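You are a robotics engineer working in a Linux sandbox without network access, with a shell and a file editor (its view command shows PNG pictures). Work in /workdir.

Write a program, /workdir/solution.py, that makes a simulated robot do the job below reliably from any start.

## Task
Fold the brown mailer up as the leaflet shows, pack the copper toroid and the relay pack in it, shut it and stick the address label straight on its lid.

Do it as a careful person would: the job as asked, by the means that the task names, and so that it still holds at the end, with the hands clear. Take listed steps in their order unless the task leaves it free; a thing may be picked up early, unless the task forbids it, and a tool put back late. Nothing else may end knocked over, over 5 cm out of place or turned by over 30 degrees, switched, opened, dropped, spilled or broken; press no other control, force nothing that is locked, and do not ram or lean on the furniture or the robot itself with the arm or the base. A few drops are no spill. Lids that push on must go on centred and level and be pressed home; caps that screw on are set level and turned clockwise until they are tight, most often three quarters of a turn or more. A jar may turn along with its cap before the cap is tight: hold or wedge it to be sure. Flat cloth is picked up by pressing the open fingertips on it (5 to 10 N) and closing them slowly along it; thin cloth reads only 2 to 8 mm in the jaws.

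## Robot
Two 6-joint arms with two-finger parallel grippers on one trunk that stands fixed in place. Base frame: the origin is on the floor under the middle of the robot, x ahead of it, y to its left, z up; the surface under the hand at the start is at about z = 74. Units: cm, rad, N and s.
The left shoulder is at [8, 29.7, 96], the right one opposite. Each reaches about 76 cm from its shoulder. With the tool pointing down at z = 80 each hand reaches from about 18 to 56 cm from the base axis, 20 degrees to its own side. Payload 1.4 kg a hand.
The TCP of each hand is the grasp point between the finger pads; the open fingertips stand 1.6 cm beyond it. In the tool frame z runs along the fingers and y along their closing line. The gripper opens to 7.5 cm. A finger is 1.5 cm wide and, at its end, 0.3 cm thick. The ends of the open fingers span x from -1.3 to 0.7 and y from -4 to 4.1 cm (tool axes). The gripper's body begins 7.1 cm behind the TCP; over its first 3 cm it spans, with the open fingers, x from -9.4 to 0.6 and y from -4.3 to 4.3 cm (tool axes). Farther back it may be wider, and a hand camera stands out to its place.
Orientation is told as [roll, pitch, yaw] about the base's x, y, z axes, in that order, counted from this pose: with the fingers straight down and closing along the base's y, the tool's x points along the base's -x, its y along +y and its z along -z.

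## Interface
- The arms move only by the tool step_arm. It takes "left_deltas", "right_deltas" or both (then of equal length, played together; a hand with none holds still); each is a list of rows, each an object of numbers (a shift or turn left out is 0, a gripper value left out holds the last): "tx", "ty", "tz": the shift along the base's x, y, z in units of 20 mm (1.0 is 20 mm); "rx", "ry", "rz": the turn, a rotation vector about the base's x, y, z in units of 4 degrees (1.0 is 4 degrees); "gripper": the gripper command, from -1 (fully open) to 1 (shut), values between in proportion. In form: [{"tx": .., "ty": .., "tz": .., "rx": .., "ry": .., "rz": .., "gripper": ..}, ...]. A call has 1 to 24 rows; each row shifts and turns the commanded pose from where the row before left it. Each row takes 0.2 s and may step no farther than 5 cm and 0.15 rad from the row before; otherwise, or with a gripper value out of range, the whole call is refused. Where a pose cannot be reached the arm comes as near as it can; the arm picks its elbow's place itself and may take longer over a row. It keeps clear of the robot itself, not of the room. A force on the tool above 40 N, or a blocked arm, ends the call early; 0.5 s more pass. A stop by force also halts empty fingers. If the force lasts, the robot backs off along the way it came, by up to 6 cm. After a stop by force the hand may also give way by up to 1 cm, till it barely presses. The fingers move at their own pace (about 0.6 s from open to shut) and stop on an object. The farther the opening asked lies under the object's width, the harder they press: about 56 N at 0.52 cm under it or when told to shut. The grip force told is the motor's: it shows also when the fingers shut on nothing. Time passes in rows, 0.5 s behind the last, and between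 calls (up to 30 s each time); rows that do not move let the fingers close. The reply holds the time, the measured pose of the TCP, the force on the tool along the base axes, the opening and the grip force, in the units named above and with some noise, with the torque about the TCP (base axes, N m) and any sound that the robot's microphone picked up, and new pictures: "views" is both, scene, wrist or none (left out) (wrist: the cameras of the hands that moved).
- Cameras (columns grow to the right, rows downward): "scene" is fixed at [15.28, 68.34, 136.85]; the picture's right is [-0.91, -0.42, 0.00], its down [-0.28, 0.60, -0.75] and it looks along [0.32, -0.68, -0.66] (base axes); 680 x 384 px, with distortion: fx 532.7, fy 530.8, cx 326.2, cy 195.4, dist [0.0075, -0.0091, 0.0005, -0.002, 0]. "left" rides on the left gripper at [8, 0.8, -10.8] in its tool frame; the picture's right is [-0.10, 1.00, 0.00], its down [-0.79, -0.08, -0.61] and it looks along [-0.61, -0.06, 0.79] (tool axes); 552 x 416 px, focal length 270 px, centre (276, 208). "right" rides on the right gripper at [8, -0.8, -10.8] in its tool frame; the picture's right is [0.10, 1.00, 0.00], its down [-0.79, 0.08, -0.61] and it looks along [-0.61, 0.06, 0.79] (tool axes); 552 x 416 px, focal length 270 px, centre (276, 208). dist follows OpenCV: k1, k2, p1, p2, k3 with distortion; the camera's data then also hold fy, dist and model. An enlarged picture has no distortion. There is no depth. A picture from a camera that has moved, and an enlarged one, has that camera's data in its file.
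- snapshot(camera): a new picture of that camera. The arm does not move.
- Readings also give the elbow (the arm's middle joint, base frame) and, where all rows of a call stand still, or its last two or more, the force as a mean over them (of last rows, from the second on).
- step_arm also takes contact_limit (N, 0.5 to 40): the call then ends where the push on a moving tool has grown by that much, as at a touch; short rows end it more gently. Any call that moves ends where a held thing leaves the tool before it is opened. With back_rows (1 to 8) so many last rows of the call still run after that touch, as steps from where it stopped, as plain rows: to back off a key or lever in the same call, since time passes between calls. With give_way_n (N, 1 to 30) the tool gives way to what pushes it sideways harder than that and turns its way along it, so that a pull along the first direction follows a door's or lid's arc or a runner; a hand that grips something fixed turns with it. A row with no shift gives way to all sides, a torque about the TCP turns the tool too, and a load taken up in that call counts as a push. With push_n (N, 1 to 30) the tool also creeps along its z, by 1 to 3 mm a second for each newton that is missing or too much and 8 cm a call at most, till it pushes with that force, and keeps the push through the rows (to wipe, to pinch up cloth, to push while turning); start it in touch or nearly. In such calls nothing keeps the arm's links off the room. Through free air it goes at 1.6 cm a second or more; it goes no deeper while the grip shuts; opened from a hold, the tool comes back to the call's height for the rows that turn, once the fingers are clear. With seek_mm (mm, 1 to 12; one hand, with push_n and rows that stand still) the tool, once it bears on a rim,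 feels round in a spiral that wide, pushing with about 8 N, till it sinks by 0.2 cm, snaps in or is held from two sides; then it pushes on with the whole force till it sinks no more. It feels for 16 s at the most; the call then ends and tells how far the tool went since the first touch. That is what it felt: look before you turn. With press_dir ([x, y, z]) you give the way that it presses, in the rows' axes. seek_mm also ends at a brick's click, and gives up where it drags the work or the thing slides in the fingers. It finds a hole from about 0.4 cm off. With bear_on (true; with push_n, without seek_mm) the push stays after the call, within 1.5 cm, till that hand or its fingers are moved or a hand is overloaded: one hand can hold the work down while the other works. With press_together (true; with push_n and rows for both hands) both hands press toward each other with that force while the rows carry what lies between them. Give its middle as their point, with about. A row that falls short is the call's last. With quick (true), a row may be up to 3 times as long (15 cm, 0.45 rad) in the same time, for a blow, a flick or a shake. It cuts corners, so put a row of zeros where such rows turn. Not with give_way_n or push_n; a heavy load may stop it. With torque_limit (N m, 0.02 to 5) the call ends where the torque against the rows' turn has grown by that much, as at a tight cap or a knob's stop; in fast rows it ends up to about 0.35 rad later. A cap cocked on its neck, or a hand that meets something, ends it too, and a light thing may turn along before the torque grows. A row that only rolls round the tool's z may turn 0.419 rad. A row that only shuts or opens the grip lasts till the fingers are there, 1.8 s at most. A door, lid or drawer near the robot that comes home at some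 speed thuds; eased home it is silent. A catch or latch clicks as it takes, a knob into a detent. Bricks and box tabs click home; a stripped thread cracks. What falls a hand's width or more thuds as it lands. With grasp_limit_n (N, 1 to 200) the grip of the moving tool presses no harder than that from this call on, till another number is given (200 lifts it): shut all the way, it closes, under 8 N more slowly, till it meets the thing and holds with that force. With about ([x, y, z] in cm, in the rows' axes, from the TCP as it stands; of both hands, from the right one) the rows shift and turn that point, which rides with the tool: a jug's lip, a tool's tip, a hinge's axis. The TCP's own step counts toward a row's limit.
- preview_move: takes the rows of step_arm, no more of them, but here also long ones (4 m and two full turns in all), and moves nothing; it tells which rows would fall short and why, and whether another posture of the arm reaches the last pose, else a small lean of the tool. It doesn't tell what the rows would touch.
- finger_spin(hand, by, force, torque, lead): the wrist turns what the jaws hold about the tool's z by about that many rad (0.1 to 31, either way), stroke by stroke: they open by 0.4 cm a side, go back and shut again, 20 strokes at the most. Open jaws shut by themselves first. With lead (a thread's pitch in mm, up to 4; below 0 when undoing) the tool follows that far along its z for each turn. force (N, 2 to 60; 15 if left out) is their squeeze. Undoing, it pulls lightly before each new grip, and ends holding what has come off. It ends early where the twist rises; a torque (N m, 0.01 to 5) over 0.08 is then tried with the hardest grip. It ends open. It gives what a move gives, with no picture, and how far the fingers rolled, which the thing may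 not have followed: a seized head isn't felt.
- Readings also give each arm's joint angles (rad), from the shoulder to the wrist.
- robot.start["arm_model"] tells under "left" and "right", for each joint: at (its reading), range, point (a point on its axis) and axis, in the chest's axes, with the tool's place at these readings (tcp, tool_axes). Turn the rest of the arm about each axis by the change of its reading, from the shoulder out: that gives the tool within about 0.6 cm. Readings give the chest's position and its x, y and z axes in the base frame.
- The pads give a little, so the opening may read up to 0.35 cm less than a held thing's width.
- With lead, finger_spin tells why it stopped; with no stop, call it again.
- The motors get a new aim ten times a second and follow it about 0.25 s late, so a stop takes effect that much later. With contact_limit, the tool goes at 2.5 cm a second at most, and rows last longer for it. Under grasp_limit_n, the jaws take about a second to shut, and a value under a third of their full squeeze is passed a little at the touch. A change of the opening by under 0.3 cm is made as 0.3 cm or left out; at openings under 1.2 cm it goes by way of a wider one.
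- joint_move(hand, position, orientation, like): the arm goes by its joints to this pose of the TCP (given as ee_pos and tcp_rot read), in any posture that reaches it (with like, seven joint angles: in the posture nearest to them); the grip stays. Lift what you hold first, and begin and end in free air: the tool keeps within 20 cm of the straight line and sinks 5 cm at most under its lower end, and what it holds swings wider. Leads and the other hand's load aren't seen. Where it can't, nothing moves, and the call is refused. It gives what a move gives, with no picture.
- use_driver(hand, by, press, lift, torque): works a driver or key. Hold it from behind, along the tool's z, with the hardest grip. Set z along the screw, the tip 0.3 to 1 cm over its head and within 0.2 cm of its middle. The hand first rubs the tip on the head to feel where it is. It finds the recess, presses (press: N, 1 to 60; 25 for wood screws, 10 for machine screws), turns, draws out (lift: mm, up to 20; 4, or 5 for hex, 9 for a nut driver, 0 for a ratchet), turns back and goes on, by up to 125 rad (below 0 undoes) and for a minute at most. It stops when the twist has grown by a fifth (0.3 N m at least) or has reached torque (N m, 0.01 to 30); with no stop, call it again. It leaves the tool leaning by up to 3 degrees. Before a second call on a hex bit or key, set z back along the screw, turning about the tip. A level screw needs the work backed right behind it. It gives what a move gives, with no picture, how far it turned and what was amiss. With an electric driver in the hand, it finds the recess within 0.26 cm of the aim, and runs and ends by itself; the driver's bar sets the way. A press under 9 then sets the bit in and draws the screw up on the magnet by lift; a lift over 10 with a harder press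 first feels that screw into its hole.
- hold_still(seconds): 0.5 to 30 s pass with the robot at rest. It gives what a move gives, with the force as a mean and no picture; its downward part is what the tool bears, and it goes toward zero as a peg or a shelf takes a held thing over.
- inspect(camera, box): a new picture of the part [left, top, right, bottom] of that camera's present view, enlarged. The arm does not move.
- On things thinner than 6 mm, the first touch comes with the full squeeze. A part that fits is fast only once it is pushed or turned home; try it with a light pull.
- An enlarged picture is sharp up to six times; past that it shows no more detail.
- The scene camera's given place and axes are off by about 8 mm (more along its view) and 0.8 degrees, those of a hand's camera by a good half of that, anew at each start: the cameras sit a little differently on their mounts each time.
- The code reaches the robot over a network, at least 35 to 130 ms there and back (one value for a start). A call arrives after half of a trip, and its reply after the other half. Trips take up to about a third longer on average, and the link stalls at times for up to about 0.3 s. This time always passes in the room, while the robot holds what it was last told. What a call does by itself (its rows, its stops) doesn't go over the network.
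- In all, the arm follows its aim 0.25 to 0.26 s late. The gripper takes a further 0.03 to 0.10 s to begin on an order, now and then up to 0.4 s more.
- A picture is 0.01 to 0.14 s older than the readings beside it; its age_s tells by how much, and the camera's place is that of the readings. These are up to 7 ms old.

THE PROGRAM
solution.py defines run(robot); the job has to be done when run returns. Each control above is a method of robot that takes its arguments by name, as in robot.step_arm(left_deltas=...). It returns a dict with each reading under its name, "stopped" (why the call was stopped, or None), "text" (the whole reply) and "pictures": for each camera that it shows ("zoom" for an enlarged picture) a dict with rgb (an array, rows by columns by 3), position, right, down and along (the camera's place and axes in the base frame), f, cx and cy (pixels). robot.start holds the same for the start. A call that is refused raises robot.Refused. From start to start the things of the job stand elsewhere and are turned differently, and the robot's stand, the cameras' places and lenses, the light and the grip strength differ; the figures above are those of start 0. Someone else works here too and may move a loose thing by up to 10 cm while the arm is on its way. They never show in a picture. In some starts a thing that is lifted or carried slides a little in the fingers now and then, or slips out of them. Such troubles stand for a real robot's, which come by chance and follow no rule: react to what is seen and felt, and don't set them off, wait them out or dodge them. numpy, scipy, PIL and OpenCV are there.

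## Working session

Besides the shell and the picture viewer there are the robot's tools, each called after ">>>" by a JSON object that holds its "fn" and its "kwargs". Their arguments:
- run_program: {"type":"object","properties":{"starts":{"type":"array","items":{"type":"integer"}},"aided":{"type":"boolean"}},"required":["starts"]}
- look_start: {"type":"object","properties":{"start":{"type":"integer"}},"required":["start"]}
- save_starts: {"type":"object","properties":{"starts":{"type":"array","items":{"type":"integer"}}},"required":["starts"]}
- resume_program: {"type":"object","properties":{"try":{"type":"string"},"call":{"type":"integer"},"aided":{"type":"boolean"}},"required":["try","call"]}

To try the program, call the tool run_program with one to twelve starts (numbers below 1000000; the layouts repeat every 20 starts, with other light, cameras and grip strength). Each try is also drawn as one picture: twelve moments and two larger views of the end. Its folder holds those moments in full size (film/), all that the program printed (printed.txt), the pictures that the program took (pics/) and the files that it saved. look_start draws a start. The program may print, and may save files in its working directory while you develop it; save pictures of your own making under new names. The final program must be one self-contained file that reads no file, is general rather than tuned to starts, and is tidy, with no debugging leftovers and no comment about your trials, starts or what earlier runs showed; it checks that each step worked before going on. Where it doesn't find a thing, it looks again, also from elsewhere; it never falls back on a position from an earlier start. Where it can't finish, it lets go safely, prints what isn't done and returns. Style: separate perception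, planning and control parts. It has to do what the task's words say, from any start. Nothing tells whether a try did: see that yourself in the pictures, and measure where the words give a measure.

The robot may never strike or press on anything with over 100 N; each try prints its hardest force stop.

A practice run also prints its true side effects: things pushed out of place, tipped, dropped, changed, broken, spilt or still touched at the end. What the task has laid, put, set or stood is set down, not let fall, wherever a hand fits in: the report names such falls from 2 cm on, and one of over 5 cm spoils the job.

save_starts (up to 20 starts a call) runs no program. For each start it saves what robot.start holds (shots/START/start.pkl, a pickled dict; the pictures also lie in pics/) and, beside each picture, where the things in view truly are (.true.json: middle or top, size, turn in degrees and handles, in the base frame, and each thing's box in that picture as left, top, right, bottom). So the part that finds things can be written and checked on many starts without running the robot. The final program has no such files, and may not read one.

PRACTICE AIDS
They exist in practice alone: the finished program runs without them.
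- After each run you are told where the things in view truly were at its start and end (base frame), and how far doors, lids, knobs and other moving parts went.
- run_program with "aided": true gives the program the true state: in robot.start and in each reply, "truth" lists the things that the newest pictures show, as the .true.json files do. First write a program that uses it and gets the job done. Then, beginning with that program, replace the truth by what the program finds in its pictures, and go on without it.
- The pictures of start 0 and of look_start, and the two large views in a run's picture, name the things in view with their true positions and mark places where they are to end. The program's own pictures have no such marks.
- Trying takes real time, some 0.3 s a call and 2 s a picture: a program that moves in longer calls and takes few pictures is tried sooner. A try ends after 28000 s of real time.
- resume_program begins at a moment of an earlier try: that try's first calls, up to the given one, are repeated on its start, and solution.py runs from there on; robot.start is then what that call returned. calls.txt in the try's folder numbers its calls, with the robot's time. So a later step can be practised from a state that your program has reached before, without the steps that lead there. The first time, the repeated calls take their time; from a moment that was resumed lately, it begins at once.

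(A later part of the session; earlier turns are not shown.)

```bash
cd /workdir && ls src exp && wc -l src/*.py exp/dev.py exp/skills.py
```

```text
exp:
base.py
dev.py
e1.py
e10.py
e11.py
e12.py
e13.py
e14.py
e15.py
e16.py
e17.py
e18.py
e19.py
e2.py
e20.py
e21.py
e22.py
e23.py
e24.py
e25.py
e26.py
e27.py
e28.py
e29.py
e3.py
e30.py
e31.py
e32.py
e33.py
e34.py
e35.py
e36.py
e37.py
e38.py
e4.py
e5.py
e6.py
e7.py
e8.py
e9.py
skills.py

src:
00_head.py
10_mailer.py
20_belief.py
30_reach.py
32_routes.py
35_strokes.py
36_pushes.py
40_control.py
50_folding.py
  164 src/00_head.py
   81 src/10_mailer.py
  272 src/20_belief.py
  134 src/30_reach.py
   75 src/32_routes.py
  173 src/35_strokes.py
  123 src/36_pushes.py
  193 src/40_control.py
  228 src/50_folding.py
   73 exp/dev.py
   33 exp/skills.py
 1549 total
```

```bash
cd /workdir && cat src/00_head.py src/10_mailer.py
```

```text
"""Folds a roll-end mailer, packs it, shuts it and labels it. Units: cm, rad, N, s."""
import math

import cv2
import numpy as np
from scipy.optimize import least_squares
from scipy.spatial import cKDTree
from scipy.spatial.transform import Rotation

# ---------------------------------------------------------------- geometry

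X, Y, Z = np.eye(3)
TOOL_DOWN = np.diag([-1.0, 1.0, -1.0])
TABLE_Z = 74.0
TIP = 1.6  # the fingertips stand this far beyond the TCP
HANDS = ("left", "right")
OTHER = {"left": "right", "right": "left"}
rad, deg = np.radians, np.degrees


class Trouble(Exception):
    """A step did not work out."""


def vec(*values):
    return np.array(values, float)


def unit(v):
    v = np.asarray(v, float)
    return v / np.linalg.norm(v)


def rot(rotvec):
    """Rotation matrix of a rotation vector."""
    return cv2.Rodrigues(np.asarray(rotvec, float))[0]


def rotvec(matrix):
    return Rotation.from_matrix(matrix).as_rotvec()


def pose(position=(0, 0, 0), rotation=np.eye(3)):
    """Homogeneous transform."""
    t = np.eye(4)
    t[:3, :3] = rotation
    t[:3, 3] = position
    return t


def inv(t):
    return pose(-t[:3, :3].T @ t[:3, 3], t[:3, :3].T)


def apply(t, points):
    return np.asarray(points, float) @ t[:3, :3].T + t[:3, 3]


def turn_about(point, turn):
    """Transform that turns by a rotation vector about a point."""
    r = rot(turn)
    return pose(point - r @ point, r)


def blend(a, b, share):
    """The pose that lies a share of the way from a to b."""
    turn = rotvec(b[:3, :3] @ a[:3, :3].T)
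    return pose(a[:3, 3] + share * (b[:3, 3] - a[:3, 3]), rot(share * turn) @ a[:3, :3])


def gap(a, b):
    """Distance and angle between two poses."""
    return np.linalg.norm(a[:3, 3] - b[:3, 3]), np.linalg.norm(rotvec(a[:3, :3] @ b[:3, :3].T))


def wrap(angle):
    return (angle + math.pi) % (2 * math.pi) - math.pi


def inside_polygon(polygon, points):
    a, b = polygon[:, :2], np.roll(polygon[:, :2], -1, 0)
    x, y = points[:, :1], points[:, 1:2]
    crossing = (b[:, 0] - a[:, 0]) * (y - a[:, 1]) / (b[:, 1] - a[:, 1] + 1e-12) + a[:, 0]
    return np.sum(((a[:, 1] > y) != (b[:, 1] > y)) & (x < crossing), 1) % 2 == 1


def aimed(up, camera):
    """Tool axes with the wrist toward `up` from the fingertips and the camera's side toward `camera`."""
    along = -unit(up)
    side = unit(camera - along * (camera @ along))
    return np.c_[side, np.cross(along, side), along]


def placed(axes, point, own):
    """The tool pose with these axes that puts a point of the tool frame on a given point."""
    return pose(point - axes @ np.asarray(own, float), axes)


def heading(angle):
    return vec(math.cos(angle), math.sin(angle), 0)


def read_pose(reply, hand):
    angles = Rotation.from_euler("xyz", reply[hand + "_tcp_rot"])
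    return pose(reply[hand + "_ee_pos"], angles.as_matrix() @ TOOL_DOWN)


class Kinematics:
    """Forward and inverse kinematics of one arm, in the base frame."""

    JOINTS = [0, 1, 3, 4, 5, 6]
    STIFFNESS = vec(80, 80, 80, 10, 10, 10) * 100  # N cm / rad
    FLEX = 0.14  # share of a joint's give that its reading does not show
    LONGEST_LEAD = 9.5  # with its command farther off, an arm counts as blocked

    def __init__(self, start, hand):
        model = start["arm_model"][hand]
        chest = pose(start["chest position"], np.array(start["chest axes"]).T)
        pick = lambda key: np.array(model[key], float)[self.JOINTS]
        self.hand = hand
        self.rest = pick("at")
        self.limits = pick("range")
        self.points = apply(chest, pick("point"))
        self.axes = np.array([unit(chest[:3, :3] @ a) for a in pick("axis")])
        tool = Rotation.from_matrix(np.array(model["tool_axes"]).T).as_matrix()
        self.tool = chest @ pose(model["tcp"], tool)

    def angles(self, reply):
        return np.array(reply[self.hand + "_joint angles"])[self.JOINTS]

    def chain(self, q):
        """Tool pose, and a point and the axis of each joint."""
        t, points, axes = np.eye(4), [], []
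        for point, axis, turn in zip(self.points, self.axes, q - self.rest):
            points.append(apply(t, point))
            axes.append(t[:3, :3] @ axis)
            t = t @ turn_about(point, axis * turn)
        return t @ self.tool, np.array(points), np.array(axes)

    def jacobian(self, q):
        tool, points, axes = self.chain(q)
        return tool, np.vstack([np.cross(axes, tool[:3, 3] - points).T, axes.T])

    def solve(self, target, seed, steps=30):
        """Joint angles nearest to the target within the limits, and the miss in cm."""
        q = np.array(seed, float)
        weight = vec(1, 1, 1, 15, 15, 15)
        for _ in range(steps):
            tool, jac = self.jacobian(q)
            miss = weight * np.r_[target[:3, 3] - tool[:3, 3], rotvec(target[:3, :3] @ tool[:3, :3].T)]
            if np.linalg.norm(miss) < 0.01:
                break
            jac = jac * weight[:, None]
            step = np.linalg.solve(jac.T @ jac + 0.5 * np.eye(6), jac.T @ miss)
            step *= min(1.0, 0.5 / np.abs(step).max())
            q = np.clip(q + step, *self.limits.T)
        return q, np.linalg.norm(miss)

    def lead(self, q, force, at=(0, 0, TIP)):
        """How far the soft joints' commands must lie beyond q for the fingertips to push with a force."""
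        tool, points, axes = self.chain(q)
        levers = np.cross(axes, apply(tool, at) - points)
        lead = levers @ force / self.STIFFNESS * (1 + self.FLEX)
        return lead * min(1.0, self.LONGEST_LEAD / (np.linalg.norm(lead @ levers) + 1e-9))
# ---------------------------------------------------------------- the mailer's shape
# Its frame: origin under the middle of the base, x to the right, y to the back, z up.

CARD = 0.15
HALF_LENGTH, HALF_WIDTH, HEIGHT = 8.83, 4.55, 5.62
SIDES = {"left": -1, "right": 1}


def _mirrored(half):
    return half + [(-u, v) for u, v in reversed(half)]


def _panels():
    """name: (parent, point on the hinge, hinge axis, outline when flat)."""
    notch = [(1.1 * math.cos(a), -10.2 + 1.1 * math.sin(a)) for a in rad([0, 25, 50, 77])]
    tuck = [(5.07 + 2.2 * math.cos(a), 21.82 + 2.2 * math.sin(a)) for a in rad([0, 22.5, 45, 67.5, 90])]
    panels = {
        "base": (None, (0, 0), X, _mirrored([(8.83, -4.55), (8.83, 4.55)])),
        "front": ("base", (0, -4.55), -X, _mirrored(notch[::-1] + [(8.6, -10.2), (8.6, -4.55)])),
        "back": ("base", (0, 4.55), X, _mirrored([(8.6, 4.55), (8.6, 10.17)])),
        "lid": ("back", (0, 10.17), X, _mirrored([(7.8, 10.17), (7.8, 18.98)])),
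        "tuck": ("lid", (0, 18.88), X, _mirrored([(7.27, 18.88)] + tuck)),
    }
    ear = [(8.5, 4.9), (12.25, 4.9), (12.66, 5.3), (12.66, 8.39), (10.2, 9.85), (8.5, 9.97)]
    wing = [(7.7, 10.45), (8.6, 10.6), (9.6, 11.08), (10.64, 11.92), (11.6, 13.0), (12.44, 14.2), (12.44, 16.62),
            (7.7, 18.42)]
    for side, s in SIDES.items():
        def add(name, parent, outline, hinge):
            points = [(s * u, v) for u, v in outline]
            panels[side + " " + name] = (parent, (s * hinge, 0), -s * Y, points[::s])
        add("outer", "base", [(8.83, -4.72), (14.52, -4.72), (14.52, 4.72), (8.83, 4.72)], 8.83)
        add("top", side + " outer", [(14.44, -4.3), (15.11, -4.3), (15.11, 4.3), (14.44, 4.3)], 14.44)
        add("inner", side + " top", [(15.11, -4.28), (20.58, -4.02), (20.58, 4.02), (15.11, 4.28)], 15.11)
        add("back ear", "back", ear, 8.5)
        add("front ear", "front", [(u, -v) for u, v in reversed(ear)], 8.5)
        add("wing", "lid", wing, 7.7)
    return {name: (parent, vec(*hinge, CARD / 2), axis, np.array([(u, v, CARD / 2) for u, v in outline]))
            for name, (parent, hinge, axis, outline) in panels.items()}


PANELS = _panels()
PANEL_NAMES = list(PANELS)
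HINGES = PANEL_NAMES[1:]


def panel_poses(angles):
    """For each panel, the transform from the flat blank to its place at these hinge angles."""
    poses = {"base": np.eye(4)}
    for name in HINGES:
        parent, point, axis, _ = PANELS[name]
        angle = angles.get(name, 0.0)
        poses[name] = poses[parent] @ turn_about(point, axis * angle) if angle else poses[parent]
    return poses


def family(name):
    """A panel and all that hang on it."""
    return [name] + [member for child in HINGES if PANELS[child][0] == name for member in family(child)]


def _scatter(outline, spacing=0.8):
    edge = [a + (b - a) * share for a, b in zip(outline, np.roll(outline, -1, 0))
            for share in np.arange(0, 1, spacing / np.linalg.norm(b - a))]
    low, high = outline.min(0), outline.max(0)
    grid = np.array([(u, v, low[2]) for u in np.arange(low[0], high[0], spacing) for v in np.arange(low[1], high[1], spacing)])
    return np.vstack([edge, grid[inside_polygon(outline, grid)]])


PANEL_POINTS = {name: _scatter(panel[3]) for name, panel in PANELS.items()}


def mailer_points(angles, names=PANEL_NAMES):
    """Points all over the named panels at these hinge angles."""
    poses = panel_poses(angles)
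    return np.vstack([apply(poses[name], PANEL_POINTS[name]) for name in names])


def lies_flat(spot, angles):
    """Whether this spot of the blank still lies on the table."""
    poses, point = panel_poses(angles), vec(*spot, CARD / 2)[None]
    return any(inside_polygon(PANELS[name][3], point)[0] and apply(poses[name], point)[0, 2] < 0.6 for name in PANELS)
```

```bash
cd /workdir && cat src/30_reach.py src/32_routes.py src/35_strokes.py
```

```text
# ---------------------------------------------------------------- planning: what the arms can reach

WRIST = vec(-4.4, 0, -16.62)  # where the last two joints' axes meet, in the tool frame


def _between(a, b, count):
    return [np.asarray(a) + (np.asarray(b) - np.asarray(a)) * share for share in np.linspace(0, 1, count)]


def finger_section(back):
    """A finger's extent along the tool's x, and its thickness, so far behind its tip."""
    return -0.55 - 0.87 * back, 0.6, np.interp(back, [0, 2.6, 7], [0.28, 0.65, 2.1])


def _finger_balls():
    balls = []
    for back in (0.3, 1.1, 2.1, 3.3, 4.7, 6.2, 7.7):
        low, high, thickness = finger_section(back)
        radius = max(thickness / 2, 0.3)
        balls += [(x, thickness / 2, TIP - back, radius)
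                  for x in np.linspace(low + radius, high - radius, 2 + int((high - low) / 2.2))]
    return np.vstack([np.array(balls) * [1, side, 1, 1] for side in (-1, 1)])


# Balls that cover a hand with shut fingers (x, y, z in the tool frame, and radius); the fingers' come first.
FINGER_BALLS = len(_finger_balls())
HAND_BALLS = np.vstack(
    [_finger_balls()] + [(x, y, -8.2, 1.0) for x in (-8.6, -5.9, -3.2, -0.4) for y in (-3.5, -1.2, 1.2, 3.5)]
    + [(-4.4, 0, -12.5, 3.3), (*WRIST, 4.0)] + _between((1.5, 0, -11.7, 0.9), (8.7, 0, -11.7, 1.7), 4))
JAW_SIDES = np.sign(HAND_BALLS[:, 1]) * (np.arange(len(HAND_BALLS)) < FINGER_BALLS)


class Postures:
    """Closed-form joint angles of one arm for an array of tool poses, and balls that cover the arm."""

    UPPER, FORE, FORE_SKEW, LINK = 26.4, 25.22, rad(13.76), 7.39

    def __init__(self, kinematics, tools, widths=0.0):
        side = -SIDES[kinematics.hand]
        column, shoulder_z = kinematics.points[0], kinematics.points[1, 2]
        axes, origin = tools[..., :3, :3], tools[..., :3, 3]
        wrist = origin + axes @ WRIST
        away = (wrist - column) * [1, 1, 0]
        distance = np.linalg.norm(away, axis=-1)
        out = away / distance[..., None]
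        across = np.cross(Z, out)
        dot = lambda a, b: np.sum(a * b, -1)
        in_plane = lambda angle: out * np.sin(angle)[..., None] + Z * np.cos(angle)[..., None]
        along = axes[..., 2]
        dip = (np.arctan2(dot(along, out), along[..., 2]) + rad(80)) % rad(360) - rad(80)
        link, knuckle = in_plane(dip), in_plane(dip + rad(90))
        r, z = distance - self.LINK * np.sin(dip) - 2.0, wrist[..., 2] - self.LINK * np.cos(dip) - shoulder_z
        bend = np.arccos(np.clip((r ** 2 + z ** 2 - self.UPPER ** 2 - self.FORE ** 2) / (2 * self.UPPER * self.FORE), -1, 1))
        lift = np.arctan2(r, z) - np.arctan2(self.FORE * np.sin(bend), self.UPPER + self.FORE * np.cos(bend))
        elbow = bend + self.FORE_SKEW
        spin = np.arctan2(-side * dot(axes[..., 0], np.cross(along, knuckle)), dot(axes[..., 0], knuckle))
        self.q = np.stack([-side * np.arctan2(out[..., 1], out[..., 0]), lift, elbow, dip - lift - elbow,
                           np.arccos(np.clip(-side * dot(along, across), -1, 1)), spin], -1)
        low, high = kinematics.limits.T
        self.margin = np.minimum(np.minimum(self.q - low, high - self.q).min(-1), bend - rad(33))

        fourth, fore = wrist - self.LINK * link, in_plane(lift + bend)
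        arm = (_between(fourth - 24 * fore, fourth - 5 * fore, 6) + [fourth - 1.1 * across, fourth + 1.1 * across]
               + _between(fourth + 2 * link - 5.2 * knuckle, wrist - 6.2 * knuckle, 3))
        own = HAND_BALLS[:, :3] + (np.asarray(widths)[..., None] / 2 * JAW_SIDES)[..., None] * Y
        hand = origin[..., None, :] + own @ np.swapaxes(axes, -1, -2)
        self.centres = np.concatenate([hand, np.stack(arm, -2)], -2)
        self.radii = np.r_[HAND_BALLS[:, 3], [3.0] * 6, [4.3] * 2, [3.7] * 3]


def clearance(a, b, radii):
    """Least distance between two sets of balls; leading axes broadcast."""
    apart = np.linalg.norm(a[..., :, None, :] - b[..., None, :, :], axis=-1)
    return (apart - radii[:, None] - radii[None, :]).min((-1, -2))


TIP_CORNERS = np.array([(x, y, TIP) for x in (-0.55, 0.6) for y in (-0.28, 0.28)])
ARM_GAP = 1.5


def tip_corner(axes, direction):
    """The corner of the shut fingertips that lies farthest along a direction."""
    return TIP_CORNERS[np.argmax(TIP_CORNERS @ axes.T @ direction)]


class Block:
    """An obstacle: a box with a pose and half sizes."""

    def __init__(self, place, half):
        self.place, self.half = place, np.asarray(half, float)

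    def distance(self, points):
        beyond = np.abs(apply(inv(self.place), points)) - self.half
        return np.linalg.norm(np.maximum(beyond, 0), axis=-1) + np.minimum(beyond.max(-1), 0)


class Room:
    """What the arms have to keep clear of."""

    BEAM = Block(pose((0, 0, 81)), (16.6, 43, 5.3))

    def __init__(self, kinematics):
        self.kinematics, self.things = kinematics, {}

    def postures(self, hand, tools, widths=0.0):
        return Postures(self.kinematics[hand], np.asarray(tools), widths)

    def commanded(self, hand, steps):
        """The postures that the motors are sent to for these steps, which lie beyond the true ones in a push."""
        arm = self.kinematics[hand]
        angles = self.postures(hand, [step.target for step in steps]).q
        return self.postures(hand, [step.target if step.force is None else arm.chain(q + arm.lead(q, step.force, step.at))[0]
                                    for step, q in zip(steps, angles)], [step.width or 0 for step in steps])

    def body_leeway(self, hand, postures):
        """For each posture, how far (cm) it stays from the robot's body and from the joints' limits."""
        centres, radii, own = postures.centres, postures.radii, slice(len(HAND_BALLS))
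        column = np.linalg.norm((centres[..., own, :] - self.kinematics[hand].points[0])[..., :2], axis=-1)
        return np.minimum.reduce([(self.BEAM.distance(centres) - radii).min(-1), (column - radii[own] - 8).min(-1),
                                  deg(postures.margin) / 5])

    def leeway(self, hand, postures, card=None):
        """The same, with the table, the things on it and these points of card counted in."""
        centres, radii, body = postures.centres, postures.radii, slice(FINGER_BALLS, None)
        gaps = [self.body_leeway(hand, postures), (centres[..., body, 2] - radii[body] - TABLE_Z).min(-1)]
        gaps += [(block.distance(centres) - radii).min(-1) for block in self.things.values()]
        if card is not None and len(card):
            gaps.append((cKDTree(card).query(centres, distance_upper_bound=9)[0] - radii).min(-1))
        return np.minimum.reduce(gaps)

    def allows(self, hand, stroke, card):
        """Whether a hand can go through these steps."""
        postures = self.postures(hand, [step.target for step in stroke], [step.width or 0 for step in stroke])
        return self.leeway(hand, postures, card).min() > 0.4 and self.body_leeway(hand, self.commanded(hand, stroke)).min() > 0.4
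def rest_pose(hand, height=94.0):
    """A place for a hand that has nothing to do."""
    side = -SIDES[hand]
    return pose((36, 30 * side, height), aimed(Z - 0.2 * X, -X + 0.3 * side * Y))


def sweep(room, start, end, stride, turn):
    """Tool poses of both hands on the way between two sets of joint angles, in steps of a given size."""
    poses = lambda share: {hand: room.kinematics[hand].chain(start[hand] + share * (end[hand] - start[hand]))[0]
                           for hand in HANDS}
    coarse = [poses(share) for share in np.linspace(0, 1, 5)]
    steps = np.array([gap(a[hand], b[hand]) for a, b in zip(coarse, coarse[1:]) for hand in HANDS]) / [stride, turn]
    count = max(1, math.ceil(4 * steps.max()))
    return [poses((i + 1) / count) for i in range(count)]


def lifted(room, hand, tool, height):
    """Joint angles with the fingertips at least so high, as nearly over the given pose as the arm can."""
    rise = max(0.0, height - apply(tool, [0, 0, TIP])[2])
    inward = unit((room.kinematics[hand].points[0] - tool[:3, 3]) * [1, 1, 0])
    tilts = [turn_about(tool[:3, 3], np.cross(Z, inward) * rad(tilt)) @ tool for tilt in (0, 10, 20, 30, 40)]
    postures = room.postures(hand, [raised(option, rise) for option in tilts])
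    return postures.q[np.argmax(postures.margin > rad(4))]


def plan_route(room, now, targets, widths, card):
    """Joint angles for both hands from their present poses to the targets, clear of everything."""
    goals = {**now, **targets}
    start, end = ({hand: room.postures(hand, tools[hand]).q for hand in HANDS} for tools in (now, goals))
    rests = {hand: room.postures(hand, rest_pose(hand)).q for hand in HANDS}
    top = max([card[:, 2].max()] + [TABLE_Z + 2]) + 2.5

    def candidates():
        yield [start, end]
        for height in (top, top + 4, top + 9):
            up, over = ({hand: lifted(room, hand, tools[hand], height) if hand in targets else start[hand]
                         for hand in HANDS} for tools in (now, goals))
            yield [start, up, end]
            yield [start, over, end]
            yield [start, up, over, end]
            for hand in targets if len(targets) == 2 else ():
                yield [start, up, {**up, hand: over[hand]}, over, end]
            yield [start, up, {**up, **{hand: rests[hand] for hand in targets}}, over, end]

    def leeways(tools):
        postures = {hand: room.postures(hand, [stage[hand] for stage in tools], widths[hand]) for hand in HANDS}
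        apart = clearance(postures["left"].centres, postures["right"].centres, postures["left"].radii)
        return np.array([room.leeway(hand, postures[hand], card) for hand in targets] + [apart - 0.5])

    needed = np.minimum(leeways([now, goals]).min(1) - 0.15, 1.5)
    best = (-np.inf, None)
    for route in candidates():
        tools = [stage for a, b in zip(route, route[1:]) for stage in sweep(room, a, b, 2.0, 0.15)]
        spare = (leeways(tools).min(1) - needed).min()
        if spare >= 0:
            return route
        best = max(best, (spare, route), key=lambda pair: pair[0])
    if best[0] < -1.0:
        raise Trouble("no clear way for the hands")
    return best[1]


def choose_hold(room, hand, frame, holds, force, stroke, card):
    """The first of these pressing poses that leaves room for the other hand's stroke, or None."""
    tools = frame @ holds
    postures = room.postures(hand, np.stack([tools, raised(tools, 2)], 1))
    fit = room.leeway(hand, postures, card).min(1) > 0.8
    worker = room.commanded(OTHER[hand], [step.within(frame) for step in stroke])
    for index in np.flatnonzero(fit):
        if clearance(postures.centres[index, :, None], worker.centres, worker.radii).min() > ARM_GAP:
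            pushing = room.commanded(hand, [Step(holds[index], force=f).within(frame) for f in (force, force * Z)])
            if (room.body_leeway(hand, pushing).min() > 0.4
                    and clearance(pushing.centres[:, None], worker.centres, worker.radii).min() > ARM_GAP):
                return holds[index]
    return None
# ---------------------------------------------------------------- planning: strokes, in the mailer's frame

OPEN = 7.5
CREASE_MOMENT = 0.7  # N cm, for each cm of crease
PRESS = 20.0  # N: with which a hand holds the blank down
FACE_SLOPE = rad(8)  # of the fingers' outer faces


class Step:
    """One row's aim for one hand: the tool's pose, the opening, and a force to push with at a point of the tool."""

    def __init__(self, target, width=None, force=None, at=(0, 0, TIP)):
        self.target, self.width, self.force, self.at = target, width, force, at

    def within(self, frame):
        return Step(frame @ self.target, self.width, None if self.force is None else frame[:3, :3] @ self.force, self.at)


def raised(tool, height):
    return pose(height * Z) @ tool


class Edge:
    """A spot on the outer edge of a panel that lies on the table, and the arc on which it rises."""

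    def __init__(self, name, spot):
        _, point, self.axis, _ = PANELS[name]
        self.name, self.out = name, np.cross(Z, self.axis)
        self.moment = CREASE_MOMENT * np.ptp(PANELS[name][3] @ self.axis)
        self.length = (vec(*spot, 0) - point) @ self.out
        self.hinge = vec(*spot, CARD / 2) - self.length * self.out

    def direction(self, angle):
        return self.out * math.cos(angle) + Z * math.sin(angle)


class Pinch:
    """Raises a flat panel with one hand: one open finger stands on its parent, the other is shut on its edge,
    and the hand rolls over the standing finger."""

    PRESS = 23.0

    def __init__(self, edge, hand, side, slant, roll):
        self.edge, self.hand, self.roll = edge, hand, rad(roll)
        upright = aimed(Z + side * math.tan(rad(slant)), side)
        outer, self.middle = np.sign(upright[:, 1] @ edge.out) * Y, vec(0.45 * np.sign(slant), 0, TIP)
        self.catching, self.standing = self.middle + 3.73 * outer, self.middle - 3.8 * outer
        self.axes = rot(-edge.axis * (CARD + 0.03) / OPEN) @ upright
        self.stroke = [Step(raised(self.start(0), 2.5))] + self.rolling(self.start(0), np.linspace(0, self.roll, 3), self.PRESS)

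    def start(self, angle, tilt=0.0):
        """The tool's pose with both fingertips down, for a panel that stands at this angle."""
        spot = self.edge.hinge * [1, 1, 0] + self.edge.out * (self.edge.length * math.cos(angle) + 0.3)
        level = placed(self.axes, spot, self.catching)
        return turn_about(apply(level, self.middle), self.edge.axis * tilt) @ level

    def rolling(self, start, rolls, press):
        return [Step(turn_about(apply(start, self.standing), self.edge.axis * roll) @ start, 0, -Z * press, self.standing)
                for roll in rolls]

    def fits(self, room, frame, card):
        return room.allows(self.hand, [step.within(frame) for step in self.stroke], card)


def press_poses(hand, points, frame):
    """Ways for one hand's shut fingertips to stand on one of these points, the more upright ones first."""
    side = frame[:3, :3].T @ Y * -SIDES[hand]
    near = frame[:3, :3].T @ -X
    leans = [(15, 15), (25, 0), (25, 25), (5, 30), (25, -15), (38, 0), (35, 25), (15, 40), (38, -20), (48, 0), (45, 30),
             (54, 0), (54, 25)]
    axes = [aimed(Z + side * math.tan(rad(out)) + near * math.tan(rad(back)),
                  near * math.cos(rad(turn)) + side * math.sin(rad(turn))) for out, back in leans for turn in (45, 0, 90)]
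    return np.array([placed(a, vec(*point, CARD), tip_corner(a, -Z)) for point in points for a in axes])


class Fold:
    """Folds a raised panel right over with the flat of the shut fingers while the other hand holds the blank."""

    DEPTH = 1.4

    def __init__(self, edge, hand, side, slant, lean, anchors):
        """The fingers slant to one side, and lean outward, by so many degrees."""
        self.edge, self.hand, self.anchors, self.hold = edge, hand, anchors, None
        self.axes = aimed(Z + edge.out * math.tan(rad(lean)) + side * math.tan(rad(slant)), side)
        self.face = rad(90 - lean) + FACE_SLOPE
        self.corner = tip_corner(self.axes, -edge.out - Z)
        self.stroke = [Step(self.tool(a, self.DEPTH, beyond)) for a, beyond in zip(rad([25, 65, 110, 178]), (1, 0, 0, 0))]

    def tool(self, angle, depth=0.0, beyond=0.0):
        """The tool's pose with the panel's edge lying on the finger, `depth` above its tip."""
        edge = self.edge
        tip = (edge.hinge + edge.length * edge.direction(angle) - depth * edge.direction(max(angle, self.face))
               - CARD / 2 * edge.direction(angle + math.pi / 2))
        return placed(self.axes, tip + beyond * edge.out, self.corner)

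    def fits(self, room, frame, card):
        """Whether both hands have room with the mailer in this frame; chooses the holding hand's pose."""
        if not room.allows(self.hand, [step.within(frame) for step in self.stroke], card):
            return False
        holder, name = OTHER[self.hand], self.edge.name
        swept = [apply(frame, mailer_points({name: angle}, family(name))) for angle in rad([45, 70, 90, 110, 135, 160])]
        self.hold = choose_hold(room, holder, frame, press_poses(holder, self.anchors, frame), -Z * PRESS, self.stroke,
                                np.vstack([card] + swept))
        return self.hold is not None


class Drag:
    """Slides the blank with both hands' shut fingertips pressed on it."""

    PRESS = 9.0

    def __init__(self, spots, start, goal):
        self.spots, self.start, self.goal, self.holds = spots, start, goal, {}

    def tool(self, hand, hold, share):
        """A hand's pose in the base frame, some share of the way."""
        spot = vec(*self.spots[hand], CARD)
        return pose(apply(blend(self.start, self.goal, share), spot) - apply(self.start, spot)) @ hold

    def fits(self, room, card):
        """Whether both hands have room all the way, with these points of the mailer standing; chooses their poses."""
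        shares, centres = (0, 0.5, 1), {}
        for hand in HANDS:
            holds = self.start @ press_poses(hand, [self.spots[hand]], self.start)
            fit = np.all([room.leeway(hand, room.postures(hand, self.tool(hand, holds, share)),
                                      apply(blend(self.start, self.goal, share), card)) > 0.8 for share in shares], 0)
            for hold in holds[fit]:
                pushing = room.commanded(hand, [Step(self.tool(hand, hold, share), force=-Z * self.PRESS) for share in shares])
                if room.body_leeway(hand, pushing).min() > 1.5:
                    self.holds[hand], centres[hand] = hold, pushing.centres
                    break
            else:
                return False
        return clearance(centres["left"], centres["right"], pushing.radii).min() > ARM_GAP + 1


def drags(start, goal, angles):
    """The ways to slide the blank from one place to another."""
    pairs = [((-u, v), (u, v)) for u, v in ((11, 0), (11, 3), (7, 8), (10.5, 7), (6, 14), (10, 14.5), (17, 0))]
    pairs += [((0, a), (0, b)) for a, b in ((-3, 14), (-8, 8))]
    return [Drag(dict(zip(hands, pair)), start, goal) for pair in pairs if all(lies_flat(spot, angles) for spot in pair)
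            for hands in (HANDS, HANDS[::-1])]


def pinches(name):
    """The ways to raise a flat panel, the preferred ones first."""
    if name in ("tuck", "front"):
        return [Pinch(Edge(name, (3.5 * s, 24.02 if name == "tuck" else -10.2)), hand, s * X, slant, roll)
                for roll in (33, 26) for slant in (0, 8, 15) for hand, s in SIDES.items()]
    if name == "back":
        return [Pinch(Edge(name, (9.9 * s, 9.87)), hand, s * X, slant, roll)
                for roll in (33, 26) for slant in (0, 8, 15) for hand, s in SIDES.items()]
    s = SIDES[name.split()[0]]
    edge = Edge(name, (12.44 * s, 15.3) if name.endswith("wing") else (20.58 * s, -2.4))
    return [Pinch(edge, hand, -Y, slant, roll) for roll in (33, 26) for slant in (0, 8, 15) for hand in HANDS]


def folds(name):
    """The ways to fold a raised panel over, the preferred ones first."""
    if name == "tuck":
        return [Fold(Edge(name, (3.2 * s, 24.02)), hand, s * X, slant, lean, [(-4 * s, 12.8), (-5.5 * s, 12.8)])
                for lean in (0, -8, -18) for slant in (12, 22, 30) for hand, s in SIDES.items()]
    if name == "front":
        return [Fold(Edge(name, (5.5 * s, -10.2)), hand, s * X, slant, lean, [(-2 * s, 2.6), (-4 * s, 2.6)])
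                for lean in (0, -10) for slant in (12, 22, 30) for hand, s in SIDES.items()]
    hand = name.split()[0]
    s = SIDES[hand]
    return [Fold(Edge(name, (12.44 * s, 15.2)), hand, -Y, slant, 5, [(-2 * s, 12), (-5 * s, 11.5)]) for slant in (12, 22, 32)]


def touch_down(tool, press, at=(0, 0, TIP)):
    """Steps that bring the fingertips down on a spot and press."""
    return [Step(raised(tool, z)) for z in (0.5, 0.15)] + [Step(tool, force=-Z * press * k, at=at) for k in (0.3, 0.65, 1, 1)]
```

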